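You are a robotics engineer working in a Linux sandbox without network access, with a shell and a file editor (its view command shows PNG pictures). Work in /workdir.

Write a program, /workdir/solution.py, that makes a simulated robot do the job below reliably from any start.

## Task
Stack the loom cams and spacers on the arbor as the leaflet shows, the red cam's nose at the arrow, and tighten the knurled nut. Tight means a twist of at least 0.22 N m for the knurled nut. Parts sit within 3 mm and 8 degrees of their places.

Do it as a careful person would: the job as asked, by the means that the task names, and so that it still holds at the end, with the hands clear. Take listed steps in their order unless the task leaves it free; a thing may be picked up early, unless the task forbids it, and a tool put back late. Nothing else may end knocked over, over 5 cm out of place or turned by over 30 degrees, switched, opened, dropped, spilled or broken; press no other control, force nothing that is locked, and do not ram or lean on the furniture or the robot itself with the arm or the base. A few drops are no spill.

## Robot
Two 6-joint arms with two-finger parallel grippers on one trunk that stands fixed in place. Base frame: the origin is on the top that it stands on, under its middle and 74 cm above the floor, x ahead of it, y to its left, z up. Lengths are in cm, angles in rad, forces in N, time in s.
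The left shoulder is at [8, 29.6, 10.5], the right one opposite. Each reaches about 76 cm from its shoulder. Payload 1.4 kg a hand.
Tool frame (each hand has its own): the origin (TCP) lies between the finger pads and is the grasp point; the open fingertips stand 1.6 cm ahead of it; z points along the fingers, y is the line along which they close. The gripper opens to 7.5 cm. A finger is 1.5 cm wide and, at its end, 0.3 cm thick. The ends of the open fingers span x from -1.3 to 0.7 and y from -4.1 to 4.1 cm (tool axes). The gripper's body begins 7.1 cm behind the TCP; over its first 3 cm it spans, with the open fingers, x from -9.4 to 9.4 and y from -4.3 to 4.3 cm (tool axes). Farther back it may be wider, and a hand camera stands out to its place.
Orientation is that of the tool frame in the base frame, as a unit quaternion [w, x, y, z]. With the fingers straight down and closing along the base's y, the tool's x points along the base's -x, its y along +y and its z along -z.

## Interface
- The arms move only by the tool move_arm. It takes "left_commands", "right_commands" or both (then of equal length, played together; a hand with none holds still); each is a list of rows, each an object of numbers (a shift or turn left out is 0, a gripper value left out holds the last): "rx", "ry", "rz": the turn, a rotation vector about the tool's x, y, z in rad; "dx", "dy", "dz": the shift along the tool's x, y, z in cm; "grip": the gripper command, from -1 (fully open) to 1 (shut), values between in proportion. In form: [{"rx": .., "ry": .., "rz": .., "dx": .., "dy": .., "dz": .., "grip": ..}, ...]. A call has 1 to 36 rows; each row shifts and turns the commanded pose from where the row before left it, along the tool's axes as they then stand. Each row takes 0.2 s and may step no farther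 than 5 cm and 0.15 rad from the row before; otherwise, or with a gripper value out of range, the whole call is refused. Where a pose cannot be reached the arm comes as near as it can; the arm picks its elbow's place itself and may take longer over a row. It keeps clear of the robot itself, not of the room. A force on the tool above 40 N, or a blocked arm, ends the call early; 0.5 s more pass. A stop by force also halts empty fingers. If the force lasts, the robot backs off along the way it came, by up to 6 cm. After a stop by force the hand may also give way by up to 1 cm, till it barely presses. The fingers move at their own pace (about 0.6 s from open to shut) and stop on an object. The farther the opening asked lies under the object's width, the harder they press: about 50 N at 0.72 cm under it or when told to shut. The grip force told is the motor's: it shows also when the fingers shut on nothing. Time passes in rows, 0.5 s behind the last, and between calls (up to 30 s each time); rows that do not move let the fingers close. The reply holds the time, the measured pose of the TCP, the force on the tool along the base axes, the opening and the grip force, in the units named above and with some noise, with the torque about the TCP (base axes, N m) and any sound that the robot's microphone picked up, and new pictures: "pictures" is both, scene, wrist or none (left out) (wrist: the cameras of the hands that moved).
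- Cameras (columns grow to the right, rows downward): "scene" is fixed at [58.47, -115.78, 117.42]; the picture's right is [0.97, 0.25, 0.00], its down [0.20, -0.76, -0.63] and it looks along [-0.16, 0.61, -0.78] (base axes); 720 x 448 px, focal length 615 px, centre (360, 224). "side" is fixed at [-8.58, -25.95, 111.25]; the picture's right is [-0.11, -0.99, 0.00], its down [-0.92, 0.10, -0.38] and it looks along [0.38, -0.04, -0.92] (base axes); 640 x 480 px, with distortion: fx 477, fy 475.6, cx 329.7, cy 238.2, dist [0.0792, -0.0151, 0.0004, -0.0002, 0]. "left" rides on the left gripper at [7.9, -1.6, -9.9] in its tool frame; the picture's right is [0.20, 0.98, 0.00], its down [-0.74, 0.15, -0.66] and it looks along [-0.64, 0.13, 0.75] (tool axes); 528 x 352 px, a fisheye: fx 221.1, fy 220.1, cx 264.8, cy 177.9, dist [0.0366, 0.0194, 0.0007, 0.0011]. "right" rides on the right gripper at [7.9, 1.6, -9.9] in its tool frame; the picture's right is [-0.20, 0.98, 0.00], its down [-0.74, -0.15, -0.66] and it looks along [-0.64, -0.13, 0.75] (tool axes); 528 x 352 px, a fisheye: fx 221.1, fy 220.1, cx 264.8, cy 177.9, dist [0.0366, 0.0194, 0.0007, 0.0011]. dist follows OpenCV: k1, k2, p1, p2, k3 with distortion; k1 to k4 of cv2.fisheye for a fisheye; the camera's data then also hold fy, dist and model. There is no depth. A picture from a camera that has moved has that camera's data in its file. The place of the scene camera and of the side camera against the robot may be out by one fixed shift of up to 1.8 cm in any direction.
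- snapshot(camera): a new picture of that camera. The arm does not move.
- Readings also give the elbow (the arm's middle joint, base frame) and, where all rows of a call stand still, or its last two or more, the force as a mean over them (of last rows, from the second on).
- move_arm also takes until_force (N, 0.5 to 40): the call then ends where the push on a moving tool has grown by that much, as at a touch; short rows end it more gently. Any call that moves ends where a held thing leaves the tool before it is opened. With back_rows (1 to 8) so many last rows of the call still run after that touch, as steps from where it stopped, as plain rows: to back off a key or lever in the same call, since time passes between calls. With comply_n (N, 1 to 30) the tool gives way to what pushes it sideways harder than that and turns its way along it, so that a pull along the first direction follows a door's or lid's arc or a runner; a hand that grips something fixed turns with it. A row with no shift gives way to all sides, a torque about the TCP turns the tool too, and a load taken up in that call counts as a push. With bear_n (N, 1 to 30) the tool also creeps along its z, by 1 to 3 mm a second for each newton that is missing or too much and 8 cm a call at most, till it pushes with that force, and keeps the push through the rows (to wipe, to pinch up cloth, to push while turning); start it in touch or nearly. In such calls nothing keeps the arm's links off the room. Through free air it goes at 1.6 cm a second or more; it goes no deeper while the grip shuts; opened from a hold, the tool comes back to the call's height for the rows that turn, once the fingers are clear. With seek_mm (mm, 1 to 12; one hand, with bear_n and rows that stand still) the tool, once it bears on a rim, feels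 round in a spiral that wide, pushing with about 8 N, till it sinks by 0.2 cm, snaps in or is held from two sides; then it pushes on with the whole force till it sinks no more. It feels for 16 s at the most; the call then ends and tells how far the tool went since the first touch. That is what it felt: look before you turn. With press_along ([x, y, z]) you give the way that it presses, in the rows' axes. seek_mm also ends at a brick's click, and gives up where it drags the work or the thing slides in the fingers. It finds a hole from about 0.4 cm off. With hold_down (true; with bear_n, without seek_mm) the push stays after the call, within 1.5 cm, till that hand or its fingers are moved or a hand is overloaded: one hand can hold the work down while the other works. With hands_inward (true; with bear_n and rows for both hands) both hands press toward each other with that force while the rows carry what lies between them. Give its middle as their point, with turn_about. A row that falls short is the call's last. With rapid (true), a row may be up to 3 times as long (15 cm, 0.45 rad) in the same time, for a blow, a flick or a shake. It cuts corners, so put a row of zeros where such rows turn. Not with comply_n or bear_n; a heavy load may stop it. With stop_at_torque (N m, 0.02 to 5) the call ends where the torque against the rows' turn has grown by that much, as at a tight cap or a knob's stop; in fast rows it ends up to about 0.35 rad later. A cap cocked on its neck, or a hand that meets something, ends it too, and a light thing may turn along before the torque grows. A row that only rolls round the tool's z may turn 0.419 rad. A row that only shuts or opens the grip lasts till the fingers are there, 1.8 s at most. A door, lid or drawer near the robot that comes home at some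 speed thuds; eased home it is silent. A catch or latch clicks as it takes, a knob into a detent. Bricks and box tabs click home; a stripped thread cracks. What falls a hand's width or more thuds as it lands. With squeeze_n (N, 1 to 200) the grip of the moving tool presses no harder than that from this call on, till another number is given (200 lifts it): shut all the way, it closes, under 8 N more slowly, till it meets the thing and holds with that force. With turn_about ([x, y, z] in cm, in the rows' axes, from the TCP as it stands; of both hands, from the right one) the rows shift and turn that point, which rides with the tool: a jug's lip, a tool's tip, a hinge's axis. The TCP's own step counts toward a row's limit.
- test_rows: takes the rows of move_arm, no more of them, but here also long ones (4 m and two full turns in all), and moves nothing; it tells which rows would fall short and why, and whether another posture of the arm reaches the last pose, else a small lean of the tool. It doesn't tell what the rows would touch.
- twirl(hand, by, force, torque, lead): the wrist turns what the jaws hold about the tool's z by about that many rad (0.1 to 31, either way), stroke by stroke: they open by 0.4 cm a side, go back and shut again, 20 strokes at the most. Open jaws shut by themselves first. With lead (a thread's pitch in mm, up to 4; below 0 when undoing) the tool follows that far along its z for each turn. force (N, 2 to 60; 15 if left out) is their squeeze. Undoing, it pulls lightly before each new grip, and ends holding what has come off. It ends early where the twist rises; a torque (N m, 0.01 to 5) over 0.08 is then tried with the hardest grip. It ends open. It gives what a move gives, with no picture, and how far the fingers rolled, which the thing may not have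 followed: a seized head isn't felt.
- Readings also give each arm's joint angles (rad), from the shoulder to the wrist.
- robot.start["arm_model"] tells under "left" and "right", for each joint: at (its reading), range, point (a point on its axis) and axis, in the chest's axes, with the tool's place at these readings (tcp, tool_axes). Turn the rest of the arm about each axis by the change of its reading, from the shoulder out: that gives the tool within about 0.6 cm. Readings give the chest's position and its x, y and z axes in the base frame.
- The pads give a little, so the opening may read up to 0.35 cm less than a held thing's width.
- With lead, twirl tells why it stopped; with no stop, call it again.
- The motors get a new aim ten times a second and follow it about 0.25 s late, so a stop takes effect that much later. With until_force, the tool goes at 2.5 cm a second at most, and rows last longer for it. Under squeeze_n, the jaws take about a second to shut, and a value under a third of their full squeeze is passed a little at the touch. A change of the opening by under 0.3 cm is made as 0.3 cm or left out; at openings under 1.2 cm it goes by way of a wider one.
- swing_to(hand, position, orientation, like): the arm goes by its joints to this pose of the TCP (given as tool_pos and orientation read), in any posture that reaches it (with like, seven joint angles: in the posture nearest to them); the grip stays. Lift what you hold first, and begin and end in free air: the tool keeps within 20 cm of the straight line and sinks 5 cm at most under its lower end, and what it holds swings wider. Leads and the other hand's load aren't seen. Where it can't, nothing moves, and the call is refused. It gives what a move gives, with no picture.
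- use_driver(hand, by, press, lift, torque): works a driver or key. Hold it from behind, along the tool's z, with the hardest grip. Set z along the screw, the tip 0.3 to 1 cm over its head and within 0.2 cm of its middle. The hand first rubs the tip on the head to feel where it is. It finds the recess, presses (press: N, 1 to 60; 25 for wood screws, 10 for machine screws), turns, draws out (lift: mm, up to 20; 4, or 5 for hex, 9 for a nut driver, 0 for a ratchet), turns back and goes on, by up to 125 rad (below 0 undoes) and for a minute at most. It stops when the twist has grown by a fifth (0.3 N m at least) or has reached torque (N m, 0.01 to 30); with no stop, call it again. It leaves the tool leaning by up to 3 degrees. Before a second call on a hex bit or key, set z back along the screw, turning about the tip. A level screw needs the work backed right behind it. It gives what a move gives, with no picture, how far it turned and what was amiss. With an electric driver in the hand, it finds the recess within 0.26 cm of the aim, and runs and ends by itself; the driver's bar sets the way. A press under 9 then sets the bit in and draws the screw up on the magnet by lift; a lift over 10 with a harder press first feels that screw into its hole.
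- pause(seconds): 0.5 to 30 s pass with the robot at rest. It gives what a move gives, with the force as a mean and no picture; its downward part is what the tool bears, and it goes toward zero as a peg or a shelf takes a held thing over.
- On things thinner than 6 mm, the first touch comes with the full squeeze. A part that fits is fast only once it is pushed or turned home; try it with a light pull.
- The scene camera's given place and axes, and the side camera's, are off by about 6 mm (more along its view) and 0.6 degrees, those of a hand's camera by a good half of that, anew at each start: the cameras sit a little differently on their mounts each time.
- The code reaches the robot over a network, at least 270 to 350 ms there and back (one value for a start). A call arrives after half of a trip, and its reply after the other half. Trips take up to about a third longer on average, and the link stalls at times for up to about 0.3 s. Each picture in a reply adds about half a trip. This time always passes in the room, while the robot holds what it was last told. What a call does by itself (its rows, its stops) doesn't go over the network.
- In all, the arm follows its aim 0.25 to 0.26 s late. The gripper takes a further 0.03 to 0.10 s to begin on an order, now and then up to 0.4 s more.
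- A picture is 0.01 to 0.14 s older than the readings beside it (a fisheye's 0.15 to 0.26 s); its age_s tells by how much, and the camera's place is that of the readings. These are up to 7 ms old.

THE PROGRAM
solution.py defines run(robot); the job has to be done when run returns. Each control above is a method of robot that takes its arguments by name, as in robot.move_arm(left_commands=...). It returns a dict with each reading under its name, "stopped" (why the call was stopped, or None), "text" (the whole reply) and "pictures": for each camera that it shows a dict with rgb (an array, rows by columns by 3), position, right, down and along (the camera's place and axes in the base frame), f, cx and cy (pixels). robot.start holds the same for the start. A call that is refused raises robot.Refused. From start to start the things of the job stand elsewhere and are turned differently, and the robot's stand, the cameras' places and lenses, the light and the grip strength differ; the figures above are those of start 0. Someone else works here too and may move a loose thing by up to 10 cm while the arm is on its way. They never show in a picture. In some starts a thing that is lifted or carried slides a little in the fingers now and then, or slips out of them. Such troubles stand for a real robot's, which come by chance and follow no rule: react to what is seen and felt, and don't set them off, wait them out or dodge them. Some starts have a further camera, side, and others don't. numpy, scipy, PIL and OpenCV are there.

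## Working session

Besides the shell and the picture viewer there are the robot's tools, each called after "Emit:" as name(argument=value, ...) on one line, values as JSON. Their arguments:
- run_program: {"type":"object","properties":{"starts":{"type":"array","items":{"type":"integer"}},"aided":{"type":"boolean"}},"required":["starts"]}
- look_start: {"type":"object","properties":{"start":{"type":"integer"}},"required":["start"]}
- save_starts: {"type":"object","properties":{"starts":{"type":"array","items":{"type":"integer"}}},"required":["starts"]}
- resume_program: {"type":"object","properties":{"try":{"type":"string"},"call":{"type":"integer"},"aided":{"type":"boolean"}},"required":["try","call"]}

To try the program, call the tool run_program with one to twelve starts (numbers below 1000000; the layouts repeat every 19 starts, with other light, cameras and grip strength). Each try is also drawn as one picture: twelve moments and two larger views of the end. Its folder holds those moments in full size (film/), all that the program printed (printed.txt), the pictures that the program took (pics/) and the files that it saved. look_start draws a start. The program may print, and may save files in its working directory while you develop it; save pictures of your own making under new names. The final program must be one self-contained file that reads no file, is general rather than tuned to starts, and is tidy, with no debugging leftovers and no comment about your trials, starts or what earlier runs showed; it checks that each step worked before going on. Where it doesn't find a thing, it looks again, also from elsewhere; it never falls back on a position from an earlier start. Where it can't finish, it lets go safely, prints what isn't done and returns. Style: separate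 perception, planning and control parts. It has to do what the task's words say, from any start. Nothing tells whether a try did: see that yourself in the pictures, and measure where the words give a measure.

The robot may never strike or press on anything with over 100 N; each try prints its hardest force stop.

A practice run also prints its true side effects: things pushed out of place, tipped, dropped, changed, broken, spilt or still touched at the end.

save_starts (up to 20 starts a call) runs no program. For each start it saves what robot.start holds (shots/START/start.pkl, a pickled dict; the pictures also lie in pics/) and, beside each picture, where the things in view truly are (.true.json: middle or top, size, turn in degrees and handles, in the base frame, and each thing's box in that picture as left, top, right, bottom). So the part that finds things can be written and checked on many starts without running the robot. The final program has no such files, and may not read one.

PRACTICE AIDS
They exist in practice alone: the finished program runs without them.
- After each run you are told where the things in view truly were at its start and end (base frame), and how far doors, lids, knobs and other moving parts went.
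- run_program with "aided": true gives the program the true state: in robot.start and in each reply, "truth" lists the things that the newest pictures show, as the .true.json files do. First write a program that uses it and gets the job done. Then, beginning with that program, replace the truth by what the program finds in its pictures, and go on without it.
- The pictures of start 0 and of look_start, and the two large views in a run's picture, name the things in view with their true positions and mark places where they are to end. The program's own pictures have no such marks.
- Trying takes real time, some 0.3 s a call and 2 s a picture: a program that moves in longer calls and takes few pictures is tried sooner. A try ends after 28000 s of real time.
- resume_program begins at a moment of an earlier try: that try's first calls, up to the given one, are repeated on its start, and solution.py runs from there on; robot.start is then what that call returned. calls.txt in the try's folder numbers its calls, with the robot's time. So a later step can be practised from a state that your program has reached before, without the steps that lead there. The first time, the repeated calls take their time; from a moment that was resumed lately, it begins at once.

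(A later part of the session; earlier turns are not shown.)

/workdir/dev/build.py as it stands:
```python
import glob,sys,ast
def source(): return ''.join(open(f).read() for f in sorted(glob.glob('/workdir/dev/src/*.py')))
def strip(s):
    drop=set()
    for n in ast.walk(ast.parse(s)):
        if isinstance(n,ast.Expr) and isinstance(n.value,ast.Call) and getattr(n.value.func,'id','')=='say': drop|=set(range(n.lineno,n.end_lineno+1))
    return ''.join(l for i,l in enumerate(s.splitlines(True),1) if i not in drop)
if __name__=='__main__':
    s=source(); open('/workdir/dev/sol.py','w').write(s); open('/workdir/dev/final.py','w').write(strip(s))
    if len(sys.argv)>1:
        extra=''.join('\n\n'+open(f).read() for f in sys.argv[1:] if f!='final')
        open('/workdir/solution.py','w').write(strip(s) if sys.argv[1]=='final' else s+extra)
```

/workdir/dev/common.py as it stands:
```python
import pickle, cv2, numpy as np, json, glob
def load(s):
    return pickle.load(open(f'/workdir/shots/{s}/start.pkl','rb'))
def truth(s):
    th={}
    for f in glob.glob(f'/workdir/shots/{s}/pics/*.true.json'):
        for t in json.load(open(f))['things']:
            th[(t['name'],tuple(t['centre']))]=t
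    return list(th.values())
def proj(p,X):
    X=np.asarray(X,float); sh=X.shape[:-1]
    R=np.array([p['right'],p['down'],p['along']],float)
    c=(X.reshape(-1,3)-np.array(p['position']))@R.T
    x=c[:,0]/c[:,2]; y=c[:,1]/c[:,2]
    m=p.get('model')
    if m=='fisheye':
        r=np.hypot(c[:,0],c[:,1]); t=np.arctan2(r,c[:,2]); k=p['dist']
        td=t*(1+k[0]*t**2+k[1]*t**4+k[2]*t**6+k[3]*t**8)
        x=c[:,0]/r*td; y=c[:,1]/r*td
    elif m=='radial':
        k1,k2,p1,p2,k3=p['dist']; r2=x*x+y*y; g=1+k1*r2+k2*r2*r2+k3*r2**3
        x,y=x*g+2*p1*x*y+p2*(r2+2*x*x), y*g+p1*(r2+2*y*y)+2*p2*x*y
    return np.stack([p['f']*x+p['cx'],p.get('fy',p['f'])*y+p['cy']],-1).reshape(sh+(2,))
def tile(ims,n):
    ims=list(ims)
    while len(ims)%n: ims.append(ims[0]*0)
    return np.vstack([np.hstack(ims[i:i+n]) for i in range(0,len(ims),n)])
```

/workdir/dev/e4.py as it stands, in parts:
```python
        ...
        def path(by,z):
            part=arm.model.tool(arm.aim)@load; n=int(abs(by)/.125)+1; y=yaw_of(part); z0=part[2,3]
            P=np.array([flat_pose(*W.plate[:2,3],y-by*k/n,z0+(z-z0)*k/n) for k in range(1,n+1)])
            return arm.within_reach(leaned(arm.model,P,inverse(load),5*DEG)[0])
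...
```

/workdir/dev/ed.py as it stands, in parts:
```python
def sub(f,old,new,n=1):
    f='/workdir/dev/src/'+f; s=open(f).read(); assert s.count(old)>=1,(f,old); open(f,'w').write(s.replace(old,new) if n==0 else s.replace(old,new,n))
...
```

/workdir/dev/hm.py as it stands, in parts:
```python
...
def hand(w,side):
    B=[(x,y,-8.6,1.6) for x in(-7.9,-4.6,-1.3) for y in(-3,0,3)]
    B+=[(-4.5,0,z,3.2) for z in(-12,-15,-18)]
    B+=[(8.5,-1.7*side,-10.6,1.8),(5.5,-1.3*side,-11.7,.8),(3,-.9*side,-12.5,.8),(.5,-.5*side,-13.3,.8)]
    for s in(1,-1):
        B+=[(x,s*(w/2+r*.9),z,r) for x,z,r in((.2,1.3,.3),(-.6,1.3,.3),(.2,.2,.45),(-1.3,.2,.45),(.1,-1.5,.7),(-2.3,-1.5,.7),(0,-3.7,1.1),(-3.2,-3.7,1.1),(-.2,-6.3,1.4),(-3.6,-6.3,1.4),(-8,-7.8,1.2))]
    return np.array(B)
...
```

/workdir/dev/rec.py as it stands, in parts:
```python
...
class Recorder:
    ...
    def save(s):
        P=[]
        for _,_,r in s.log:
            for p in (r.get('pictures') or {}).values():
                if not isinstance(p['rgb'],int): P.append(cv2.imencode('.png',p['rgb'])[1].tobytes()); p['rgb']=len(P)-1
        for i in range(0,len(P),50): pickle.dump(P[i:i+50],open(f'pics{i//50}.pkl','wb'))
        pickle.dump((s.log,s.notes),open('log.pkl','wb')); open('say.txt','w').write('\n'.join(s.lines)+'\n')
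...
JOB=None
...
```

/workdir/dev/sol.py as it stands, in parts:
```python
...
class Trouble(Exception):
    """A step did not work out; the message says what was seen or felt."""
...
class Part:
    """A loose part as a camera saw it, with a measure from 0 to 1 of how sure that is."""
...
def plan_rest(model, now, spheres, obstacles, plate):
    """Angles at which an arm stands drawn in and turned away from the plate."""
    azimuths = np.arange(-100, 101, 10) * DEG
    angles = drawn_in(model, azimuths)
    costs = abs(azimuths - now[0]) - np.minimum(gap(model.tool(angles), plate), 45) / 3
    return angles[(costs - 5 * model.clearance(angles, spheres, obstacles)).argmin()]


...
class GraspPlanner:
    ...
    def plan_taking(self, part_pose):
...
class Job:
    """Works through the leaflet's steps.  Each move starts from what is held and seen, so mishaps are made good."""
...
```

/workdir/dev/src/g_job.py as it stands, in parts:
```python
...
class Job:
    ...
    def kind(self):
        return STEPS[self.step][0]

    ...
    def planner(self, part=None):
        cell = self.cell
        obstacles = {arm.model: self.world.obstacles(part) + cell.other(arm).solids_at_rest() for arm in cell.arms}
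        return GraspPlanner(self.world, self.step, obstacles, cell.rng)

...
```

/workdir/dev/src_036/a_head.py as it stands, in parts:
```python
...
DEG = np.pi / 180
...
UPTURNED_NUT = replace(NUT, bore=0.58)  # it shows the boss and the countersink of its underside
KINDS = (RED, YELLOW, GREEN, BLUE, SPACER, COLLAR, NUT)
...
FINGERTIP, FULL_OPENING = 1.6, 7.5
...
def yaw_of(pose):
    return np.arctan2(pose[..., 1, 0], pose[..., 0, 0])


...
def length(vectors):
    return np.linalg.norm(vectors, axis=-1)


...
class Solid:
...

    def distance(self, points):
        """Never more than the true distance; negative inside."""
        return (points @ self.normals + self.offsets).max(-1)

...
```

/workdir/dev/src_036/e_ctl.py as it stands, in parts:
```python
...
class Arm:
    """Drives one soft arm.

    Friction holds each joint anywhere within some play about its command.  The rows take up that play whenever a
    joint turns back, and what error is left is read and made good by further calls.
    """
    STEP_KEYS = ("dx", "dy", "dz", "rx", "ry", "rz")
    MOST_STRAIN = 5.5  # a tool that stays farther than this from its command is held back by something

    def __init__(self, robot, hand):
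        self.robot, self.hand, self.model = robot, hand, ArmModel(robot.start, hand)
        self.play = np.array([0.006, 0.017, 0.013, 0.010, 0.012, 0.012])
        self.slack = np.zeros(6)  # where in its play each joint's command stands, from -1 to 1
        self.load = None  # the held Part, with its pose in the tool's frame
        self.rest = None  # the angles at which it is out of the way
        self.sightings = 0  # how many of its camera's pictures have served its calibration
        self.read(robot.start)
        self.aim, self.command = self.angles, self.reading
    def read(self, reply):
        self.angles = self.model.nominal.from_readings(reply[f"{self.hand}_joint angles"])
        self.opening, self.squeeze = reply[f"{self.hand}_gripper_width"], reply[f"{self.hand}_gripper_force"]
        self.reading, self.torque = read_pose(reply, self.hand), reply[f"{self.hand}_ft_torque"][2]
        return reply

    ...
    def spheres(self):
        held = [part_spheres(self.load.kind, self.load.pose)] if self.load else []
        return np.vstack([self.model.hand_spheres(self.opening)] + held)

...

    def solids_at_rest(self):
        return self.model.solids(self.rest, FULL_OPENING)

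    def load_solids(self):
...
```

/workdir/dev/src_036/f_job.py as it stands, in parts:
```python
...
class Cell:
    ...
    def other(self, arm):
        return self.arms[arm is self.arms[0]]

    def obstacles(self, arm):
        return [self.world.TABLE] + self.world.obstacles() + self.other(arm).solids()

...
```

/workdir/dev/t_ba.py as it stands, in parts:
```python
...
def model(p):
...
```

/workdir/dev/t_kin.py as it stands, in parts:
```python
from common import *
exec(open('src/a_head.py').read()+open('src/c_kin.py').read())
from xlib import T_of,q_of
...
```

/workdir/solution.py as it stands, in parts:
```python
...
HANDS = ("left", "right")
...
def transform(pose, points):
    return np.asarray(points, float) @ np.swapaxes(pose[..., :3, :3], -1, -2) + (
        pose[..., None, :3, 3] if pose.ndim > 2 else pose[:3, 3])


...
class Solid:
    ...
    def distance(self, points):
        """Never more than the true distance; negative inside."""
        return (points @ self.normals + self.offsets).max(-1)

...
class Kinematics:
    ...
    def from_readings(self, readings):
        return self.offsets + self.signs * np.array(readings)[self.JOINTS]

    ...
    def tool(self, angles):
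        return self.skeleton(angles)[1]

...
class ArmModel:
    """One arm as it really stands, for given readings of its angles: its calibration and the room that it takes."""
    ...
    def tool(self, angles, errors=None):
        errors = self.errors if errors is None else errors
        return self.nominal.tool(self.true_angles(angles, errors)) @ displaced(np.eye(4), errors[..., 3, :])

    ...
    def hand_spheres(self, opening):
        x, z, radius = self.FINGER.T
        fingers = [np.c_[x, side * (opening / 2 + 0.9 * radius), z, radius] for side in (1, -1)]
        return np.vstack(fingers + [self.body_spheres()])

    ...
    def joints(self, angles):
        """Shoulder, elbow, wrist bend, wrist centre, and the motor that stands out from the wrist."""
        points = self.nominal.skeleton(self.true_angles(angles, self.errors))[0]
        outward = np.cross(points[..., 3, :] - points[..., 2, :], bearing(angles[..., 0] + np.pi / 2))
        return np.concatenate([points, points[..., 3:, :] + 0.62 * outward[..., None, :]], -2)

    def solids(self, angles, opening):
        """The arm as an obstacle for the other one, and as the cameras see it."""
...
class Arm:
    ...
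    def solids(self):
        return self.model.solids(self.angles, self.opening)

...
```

View /workdir/runs/037_start57013/film.png

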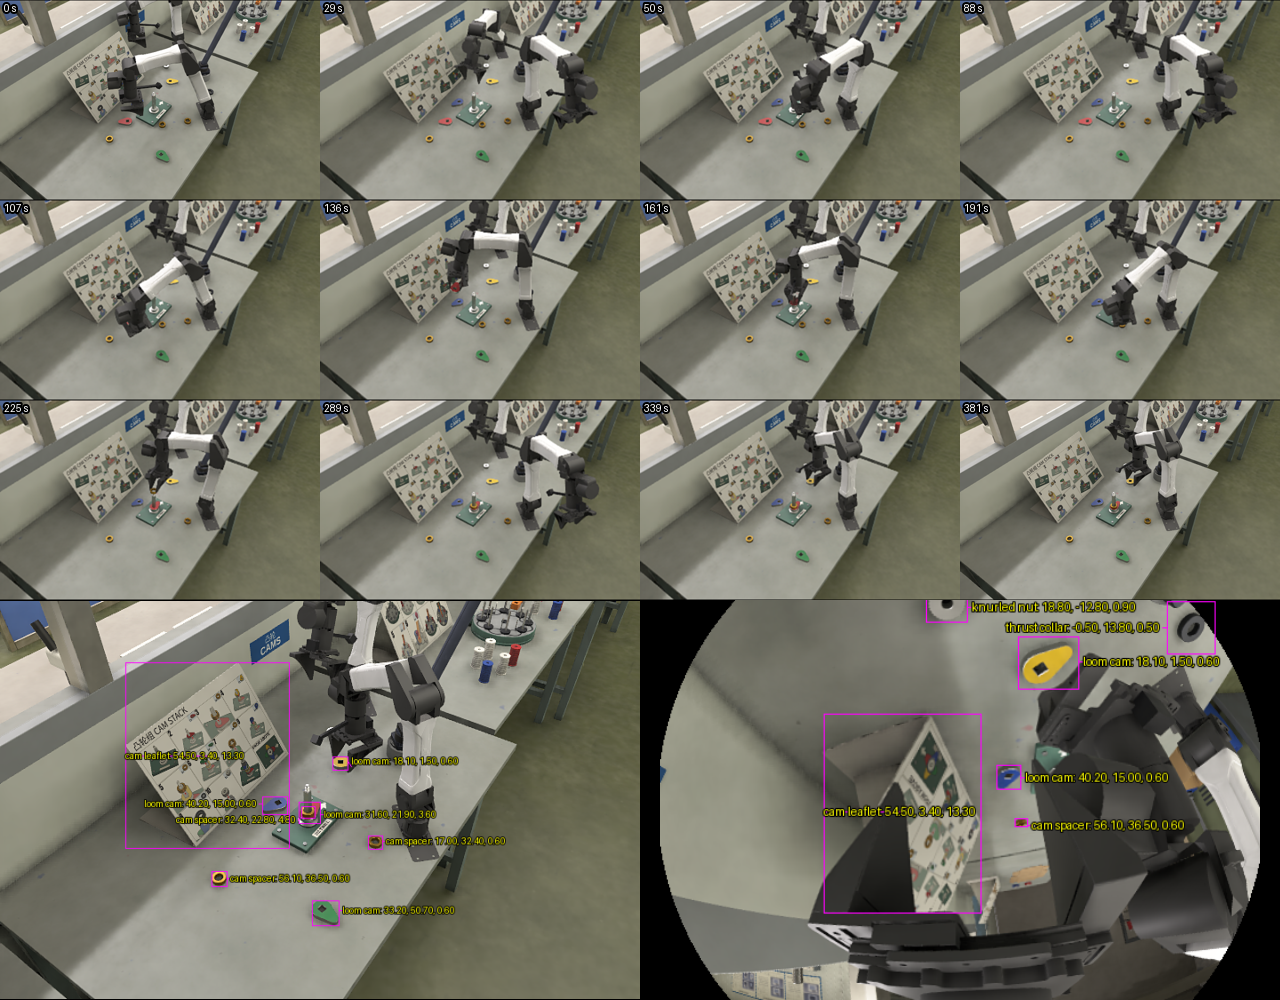

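```bash
cd /workdir; cat > dev/e10.py <<'E'
real_run=run; real_init=Job.__init__; real_step=Job.do_step
def init(s,robot):
    global JOB
    real_init(s,robot); JOB=s
Job.__init__=init
def do_step(J):
    if J.step>=3: raise Trouble('test over')
    real_step(J)
Job.do_step=do_step; Job.MOST_MOVES=6
def run(robot):
    R=Recorder(robot)
    try: real_run(R)
    except Exception: print(traceback.format_exc()[-600:])
    print('calls',len(R.log)); R.save()
E
python dev/build.py dev/rec.py dev/e10.py
```

```text
(no output)
```

Emit:
run_program(starts=[57013])

```text
start 57013: the program ran to its end; ended at 442 s after 173 calls; force stops 0; side effects: none; picture: runs/038_start57013/film.png
truly, at the start (base frame, cm): loom cam middle [47.8, 27.1, 0.6], turned -5.0 degrees; cam spacer middle [29.9, 32.4, 0.6], turned 68.0 degrees; loom cam middle [18.1, 1.5, 0.6], turned 168.0 degrees; cam spacer middle [56.1, 36.5, 0.6], turned 153.0 degrees; loom cam middle [33.2, 50.7, 0.6], turned 125.0 degrees; cam spacer middle [17.0, 32.4, 0.6], turned 152.0 degrees; loom cam middle [40.2, 15.0, 0.6], turned 24.0 degrees; thrust collar middle [-0.5, 13.8, 0.5], turned -28.0 degrees; knurled nut middle [18.8, -12.8, 0.9], turned -132.0 degrees; cam leaflet middle [54.5, 3.4, 13.3], turned -131.0 degrees
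truly, at the end (base frame, cm): loom cam middle [31.6, 21.9, 3.6], turned -135.0 degrees; cam spacer middle [32.4, 22.7, 4.8], turned 51.0 degrees; loom cam middle [33.2, 21.9, 6.0], turned -45.0 degrees; cam spacer middle [56.1, 36.5, 0.6], turned 153.0 degrees; loom cam middle [33.2, 50.7, 0.6], turned 125.0 degrees; cam spacer middle [17.0, 32.4, 0.6], turned 152.0 degrees; loom cam middle [40.2, 15.0, 0.6], turned 24.0 degrees; thrust collar middle [-0.5, 13.8, 0.5], turned -28.0 degrees; knurled nut middle [18.8, -12.8, 0.9], turned -132.0 degrees; cam leaflet middle [54.5, 3.4, 13.3], turned -131.0 degrees
Step 3: the left arm stopped short: out of reach.
Stopped: test over.  Not done: spacer, green cam, spacer, blue cam, thrust collar, knurled nut.
calls 174
```

```bash
cd /workdir; cp dev/solution_036.py solution.py; cd dev; export OMP_NUM_THREADS=1 OPENBLAS_NUM_THREADS=1; grep -n -B3 -A6 "TROUBLE" ../runs/038_start57013/say.txt | cut -c1-160; cat > t_oor4.py <<'E'
from off import *
import os
for run in ('038_start57013','031_start120','032_start2093','035_start9'):
    log,N=pickle.load(open(f'/workdir/runs/{run}/log.pkl','rb')); M={h:ArmModel(log[0][2],h) for h in HANDS}
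    for j,(n,k,r) in enumerate(log):
        if n=='move_arm' and 'meet the other arm' in r['text']:
            h=list(k)[0].split('_')[0]; o=HANDS[h=='left']; A={x:M[x].nominal.from_readings(r[f'{x}_joint angles']) for x in HANDS}
            print(run,j,h,len(list(k.values())[0]),[l[55:200] for l in r['text'].split('\n') if 'out of reach' in l])
            print('   angles',A[h],A[o],'open',r[f'{h}_gripper_width'],'tools',r[f'{h}_tool_pos'],r[f'{o}_tool_pos'])
            S=M[o].solids(A[o],r[f'{o}_gripper_width']); sp=M[h].hand_spheres(r[f'{h}_gripper_width']); J=M[h].joints(A[h][None])
            on_arm=[J[0,l]+s*(J[0,l+1]-J[0,l]) for l in (0,1) for s in (.4,.6,.8,1)]+[J[0,4]]
            C=np.vstack([transform(M[h].tool(A[h]),sp[:,:3]),on_arm]); R=np.r_[sp[:,3],[4.5]*8,3.8]
            for name,s in zip('foot upper fore wrist f1 f2 palm drive camera'.split(),S):
                d=s.distance(C)-R
                if d.min()<9: print('     ',name,d.min().round(1),d.argmin(),sp[d.argmin()] if d.argmin()<len(sp) else 'arm',C[d.argmin()])
E
python t_oor4.py
```

```text
51-98 t247 load 0.61 True [ 0.01 -0.01 -0.05  0.5   0.37 -0.  ] [  0.04   0.02   4.2   -0.55   1.16 120.18]
52-104 t256 placed True 0.79 0.75 [-0.01  0.   -0.13  0.66  0.25  0.  ]
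53-106 t265 plan yellow cam [19.91  0.94  0.03] 0.37 False left 0.00 None
54:109 t279 TROUBLE the left arm stopped short: out of reach
55-115 t304 plan yellow cam [19.69  0.99 -0.09] 0.05 False right 0.00 [17.27  8.23]
56-119 t318 sight yellow cam 1.00 1.00 [ 0.01 -0.09  0.22 -0.14  0.1   0.23] 0.12
57-121 t321 sight yellow cam 1.00 1.00 [ 0.01  0.03 -0.03 -0.07  0.17  0.01] 0.09
58-121 t321 miss 1.80 [-0.01 -0.05 -0.38]
59-123 t324 sight yellow cam 1.00 1.00 [-0.02 -0.   -0.01 -0.08  0.24 -0.06] 0.08
60-123 t324 miss 0 [ 0.01 -0.03  0.03]
038_start57013 109 left 28 ['n: row 15 (row 15: the arm would meet the other arm; short by 0.3 cm and 0.07 rad)']
   angles [-1.15  0.06  1.7   1.42  0.06  1.31] [ 0.86 -0.27  1.44  1.54 -0.   -0.01] open 6.57 tools [19.71, 7.38, 7.8] [21.86, -11.67, 22.18]
      f1 1.9 51 arm [19.33  0.18 24.35]
      palm 3.5 50 arm [17.6   4.06 31.94]
      drive 7.2 51 arm [19.33  0.18 24.35]
031_start120 393 left 35 ['n: row 28 (row 28: the arm would meet the other arm; short by 0.3 cm and 0.052 rad)']
   angles [-1.11  0.2   1.54  1.41  0.12  0.  ] [ 0.69 -0.26  1.42  1.52 -0.   -0.  ] open 5.47 tools [16.31, 4.52, 8.22] [25.23, -14.01, 22.65]
      f1 2.5 51 arm [22.1  -2.77 24.74]
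      palm 2.8 51 arm [22.1  -2.77 24.74]
      drive 7.7 51 arm [22.1  -2.77 24.74]
032_start2093 107 left 36 ['n: row 35 (row 35: the arm would meet the other arm; short by 1.0 cm and 0.035 rad)']
   angles [-1.14  0.55  1.04  1.6  -0.18  1.16] [ 0.34 -0.26  1.44  1.51 -0.01  0.  ] open 6.57 tools [28.12, -1.71, 9.65] [29.49, -21.38, 22.08]
      wrist 8.9 50 arm [23.05 -7.2  32.61]
      f1 2.3 51 arm [ 24.81 -11.04  25.  ]
      palm 2.1 51 arm [ 24.81 -11.04  25.  ]
      drive 7.1 51 arm [ 24.81 -11.04  25.  ]
      camera 8.6 51 arm [ 24.81 -11.04  25.  ]
032_start2093 117 left 16 ['n: row 11 (row 11: the arm would meet the other arm; short by 0.4 cm and 0.0 rad)']
   angles [-1.42  0.7   0.76  1.66 -0.22  0.94] [ 0.34 -0.26  1.45  1.51 -0.01 -0.  ] open 6.57 tools [19.42, -10.4, 10.67] [29.52, -21.52, 21.94]
      foot 8.5 13 [-8.    4.73 -7.2   1.6 ] [ 15.52 -19.43  17.07]
      upper 7.3 51 arm [ 13.37 -18.18  26.26]
      fore 5.5 50 arm [ 12.65 -13.48  33.56]
      f1 4.6 10 [-0.3   4.73 -6.2   1.6 ] [ 21.06 -13.99  17.36]
      f2 8.6 51 arm [ 13.37 -18.18  26.26]
      palm 3.4 50 arm [ 12.65 -13.48  33.56]
      camera 2.2 51 arm [ 13.37 -18.18  26.26]
035_start9 537 left 25 ['n: row 23 (row 23: the arm would meet the other arm; short by 1.5 cm and 0.035 rad)']
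   angles [-1.48  0.58  0.63  1.47  0.21  0.44] [-0.35 -0.25  1.44  1.53 -0.   -0.01] open 4.96 tools [8.44, -17.19, 18.29] [29.41, -38.47, 21.71]
      upper 4.0 29 [-7.9  0.  -8.6  1.6] [  7.27 -19.64  29.62]
      fore 3.8 51 arm [ 10.22 -17.25  36.98]
```

```bash
cd /workdir/dev; export OMP_NUM_THREADS=1 OPENBLAS_NUM_THREADS=1; python - <<'E'
from ed import *
sub('a_head.py','''    def distance(self, points):
        """Never more''','''    def grown(self, margin):
        solid = copy.copy(self)
        solid.offsets, solid.low, solid.high = self.offsets - margin, self.low - margin, self.high + margin
        return solid

    def distance(self, points):
        """Never more''')
sub('e_ctl.py','''    MOST_STRAIN = 5.5  # a tool that stays farther than this from its command is held back by something
''','''    MOST_STRAIN = 5.5  # a tool that stays farther than this from its command is held back by something
    BERTH = 2.5  # the robot stops an arm that comes about this near to the other one
''')
sub('e_ctl.py','''    def solids_at_rest(self):
        return self.model.solids(self.rest, FULL_OPENING)
''','''    def room_taken(self):
        return [solid.grown(self.BERTH) for solid in self.solids()]

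    def room_taken_at_rest(self):
        """With a cm to spare, as it does not come to rest exactly."""
        return [solid.grown(self.BERTH + 1) for solid in self.model.solids(self.rest, FULL_OPENING)]
''')
sub('f_job.py','self.world.obstacles() + self.other(arm).solids()','self.world.obstacles() + self.other(arm).room_taken()')
sub('f_job.py','.solids_at_rest()','.room_taken_at_rest()')
sub('g_job.py','.solids_at_rest()','.room_taken_at_rest()')
E
cd ..; python dev/build.py; python dev/lint.py; cat > dev/t_berth.py <<'E'
from off import *
import os
for d in sorted(glob.glob('/workdir/runs/03[0124]_start*'))[int(sys.argv[1])::2]:
    run=os.path.basename(d); log,N=pickle.load(open(d+'/log.pkl','rb')); lines=open(d+'/say.txt').read().split('\n')
    J=Job(types.SimpleNamespace(start=log[0][2])); W=J.world; pp=lambda p:None if p is None else Part((*KINDS,UPTURNED_NUT)[p[0]],*p[1:]); first=True
    for l in lines:
        if ' plan ' not in l: continue
        call=int(l.split()[0]); S=[n for n in N if n[1]=='state' and n[0]<=call][-1][2]
        W.plate,W.leaflet,W.parts,W.stack=S['plate'],S['leaflet'],[pp(p) for p in S['parts']],[KINDS[k] for k in S['stack']]; W.leaflet_trust=1.7
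        for a,x in zip(J.cell.arms,S['arms']): a.model.errors,a.model.mount,a.rest=x['errors'].copy(),x['mount'],x['rest']
        if first:
            first=False; t=[]
            for W.leaflet_trust in (0.8,1.7): t.append([round(plan_rest(a.model,a.angles,a.spheres(),W.obstacles(),W.plate)[0]/DEG) for a in J.cell.arms])
            print(run,int(run.split('start')[1])%19,'rest',[round(a.rest[0]/DEG) for a in J.cell.arms],t,flush=True)
        xy=np.array(l[l.index('[')+1:l.index(']')].split(),float); part=min([p for p in W.parts if p.kind.name==J.kind.name],key=lambda p:length(p.pose[:3,3]-xy))
        if part.askew or part.kind is UPTURNED_NUT: continue
        out=[]
        for Arm.BERTH in (-1,2.5):
            J.cell.rng=np.random.default_rng(0); c,g,spot=J.planner(part).plan_taking(part.pose); out.append((round(float(c),1),g.model.hand[0],round(np.arcsin(g.pose[2,0])/DEG),round(yaw_of(g.pose)/DEG),spot is not None))
        if out[1][0]-out[0][0]>0.3: print('    ',J.kind.name,part.pose[:2,3],out,flush=True)
E
cd dev; (timeout 570 python t_berth.py 0 >/tmp/o1 2>&1 & timeout 570 python t_berth.py 1 >/tmp/o2 2>&1; wait); cat /tmp/o1 /tmp/o2 | cut -c5-
```

```text
once: ['__add__']
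undefined: {'trouble', 'refusal'}
2071 lines; 0 long []
start100 5 rest [50, -30] [[50, -30], [50, -30]]
start102 7 rest [100, 0] [[100, 0], [100, 0]]
 yellow cam [21.72 -9.52] [(1.8, 'l', 0, 16, False), (4.5, 'r', 0, 16, True)]
start104 9 rest [60, -20] [[70, -20], [70, -20]]
start106 11 rest [70, -20] [[70, -20], [70, -20]]
start108 13 rest [100, 20] [[100, 20], [100, 20]]
 knurled nut [ 18.21 -13.28] [(1.8, 'l', 0, -15, False), (4.8, 'r', 0, -165, True)]
start110 15 rest [70, -20] [[60, -20], [60, -20]]
start112 17 rest [80, -10] [[70, -20], [70, -20]]
start114 0 rest [-20, -100] [[-10, -100], [-10, -100]]
 spacer [31.52  6.64] [(0.9, 'r', 0, 150, False), (4.7, 'r', 24, 120, False)]
start116 2 rest [80, -10] [[70, -10], [70, -10]]
start118 4 rest [50, -30] [[50, -30], [50, -30]]
start123 9 rest [60, -20] [[70, -20], [70, -20]]
start127 13 rest [100, 20] [[100, 20], [100, 20]]
 knurled nut [ 18.56 -13.15] [(1.8, 'l', 0, -15, False), (4.8, 'r', 0, -165, True)]
start2090 0 rest [-20, -100] [[-20, -100], [-20, -100]]
 spacer [31.49  6.76] [(0.9, 'r', 0, 150, False), (4.2, 'r', 24, 120, False)]
start2092 2 rest [70, -10] [[70, -10], [70, -10]]
start2094 4 rest [50, -30] [[50, -30], [50, -30]]
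start2096 6 rest [100, 10] [[100, 50], [100, 40]]
start2103 13 rest [100, 20] [[100, 40], [100, 20]]
 knurled nut [ 18.21 -13.11] [(1.7, 'l', 0, -15, False), (4.8, 'r', 0, -150, True)]
start2107 17 rest [70, -20] [[70, -20], [70, -20]]
start13 13 rest [100, 20] [[100, 40], [100, 20]]
 knurled nut [ 17.73 -13.06] [(1.6, 'l', 0, -15, False), (4.8, 'r', 0, -165, True)]
start16 16 rest [70, -10] [[60, -20], [60, -20]]
start3005 3 rest [100, 20] [[100, 30], [100, 30]]
 yellow cam [21.56 -8.61] [(0.9, 'l', 0, 164, False), (4.4, 'r', 0, -16, True)]
 knurled nut [22.14 -7.2 ] [(0.2, 'l', 0, -150, False), (4.3, 'r', 0, -120, True)]
start3015 13 rest [100, 80] [[100, 40], [100, 20]]
 yellow cam [19.89  0.9 ] [(4.9, 'r', 0, 164, True), (5.4, 'r', 0, 164, True)]
 yellow cam [23.08  4.54] [(0.9, 'l', 0, -164, False), (5.1, 'r', 0, -164, True)]
 thrust collar [-0.06 13.88] [(2.4, 'l', 12, 150, False), (8.1, 'r', 12, 150, True)]
start101 6 rest [100, 30] [[100, 80], [100, 40]]
 thrust collar [  5.22 -10.43] [(0.5, 'l', 0, 180, False), (0.9, 'l', 0, -165, False)]
start103 8 rest [100, 0] [[100, 0], [100, 0]]
start105 10 rest [70, -10] [[70, -20], [70, -20]]
start107 12 rest [100, 0] [[100, 0], [100, 0]]
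start109 14 rest [70, -20] [[70, -20], [70, -20]]
start111 16 rest [60, -20] [[60, -20], [60, -20]]
start113 18 rest [50, -30] [[50, -30], [50, -30]]
start115 1 rest [100, 0] [[90, 0], [90, 0]]
start117 3 rest [100, 20] [[100, 30], [100, 30]]
 yellow cam [21.43 -8.47] [(1.0, 'l', 0, 164, False), (4.4, 'r', 0, 16, True)]
 knurled nut [24.34 -6.68] [(0.2, 'l', 0, -150, False), (4.3, 'r', 0, -60, True)]
start120 6 rest [100, 40] [[100, 50], [100, 40]]
 thrust collar [  5.16 -10.74] [(0.5, 'l', 0, 180, False), (1.4, 'l', 0, 15, False)]
 thrust collar [  5.16 -10.66] [(0.5, 'l', 0, 180, False), (1.1, 'l', 0, 15, False)]
 thrust collar [  5.42 -10.65] [(0.5, 'l', 0, 180, False), (1.1, 'l', 0, 15, False)]
 thrust collar [  5.45 -10.46] [(0.6, 'l', 0, 180, False), (1.1, 'l', 0, 15, False)]
 thrust collar [  5.49 -10.34] [(0.5, 'l', 0, 180, False), (1.3, 'l', 0, 15, False)]
start124 10 rest [70, -20] [[70, -20], [70, -20]]
start128 14 rest [70, -20] [[70, -20], [70, -20]]
start2091 1 rest [100, 0] [[90, 0], [90, 0]]
start2093 3 rest [100, 20] [[100, 30], [100, 30]]
 yellow cam [21.22 -8.02] [(0.8, 'l', 0, 164, False), (4.4, 'r', 0, 16, True)]
 yellow cam [21.33 -7.84] [(0.6, 'l', 0, 164, False), (4.4, 'r', 0, 16, True)]
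 yellow cam [21.31 -8.35] [(0.7, 'l', 0, 164, False), (4.4, 'r', 0, 16, True)]
 knurled nut [26.93 -4.99] [(0.2, 'l', 0, -135, False), (1.1, 'l', 0, -135, False)]
start2095 5 rest [50, -30] [[50, -30], [50, -30]]
start2099 9 rest [70, -20] [[70, -20], [70, -20]]
start2105 15 rest [70, -20] [[60, -20], [60, -20]]
start2108 18 rest [50, -30] [[50, -30], [50, -30]]
start14 14 rest [70, -20] [[70, -20], [70, -20]]
start3004 2 rest [90, -10] [[70, -10], [70, -10]]
start3008 6 rest [100, 50] [[100, 80], [100, 40]]
 thrust collar [  5.26 -10.28] [(1.3, 'l', -12, 150, False), (1.6, 'l', 0, 15, False)]
 knurled nut [16.72  3.54] [(0.5, 'l', 0, -150, False), (2.9, 'l', 0, 0, False)]
start36 17 rest [80, -10] [[70, -20], [70, -20]]
```

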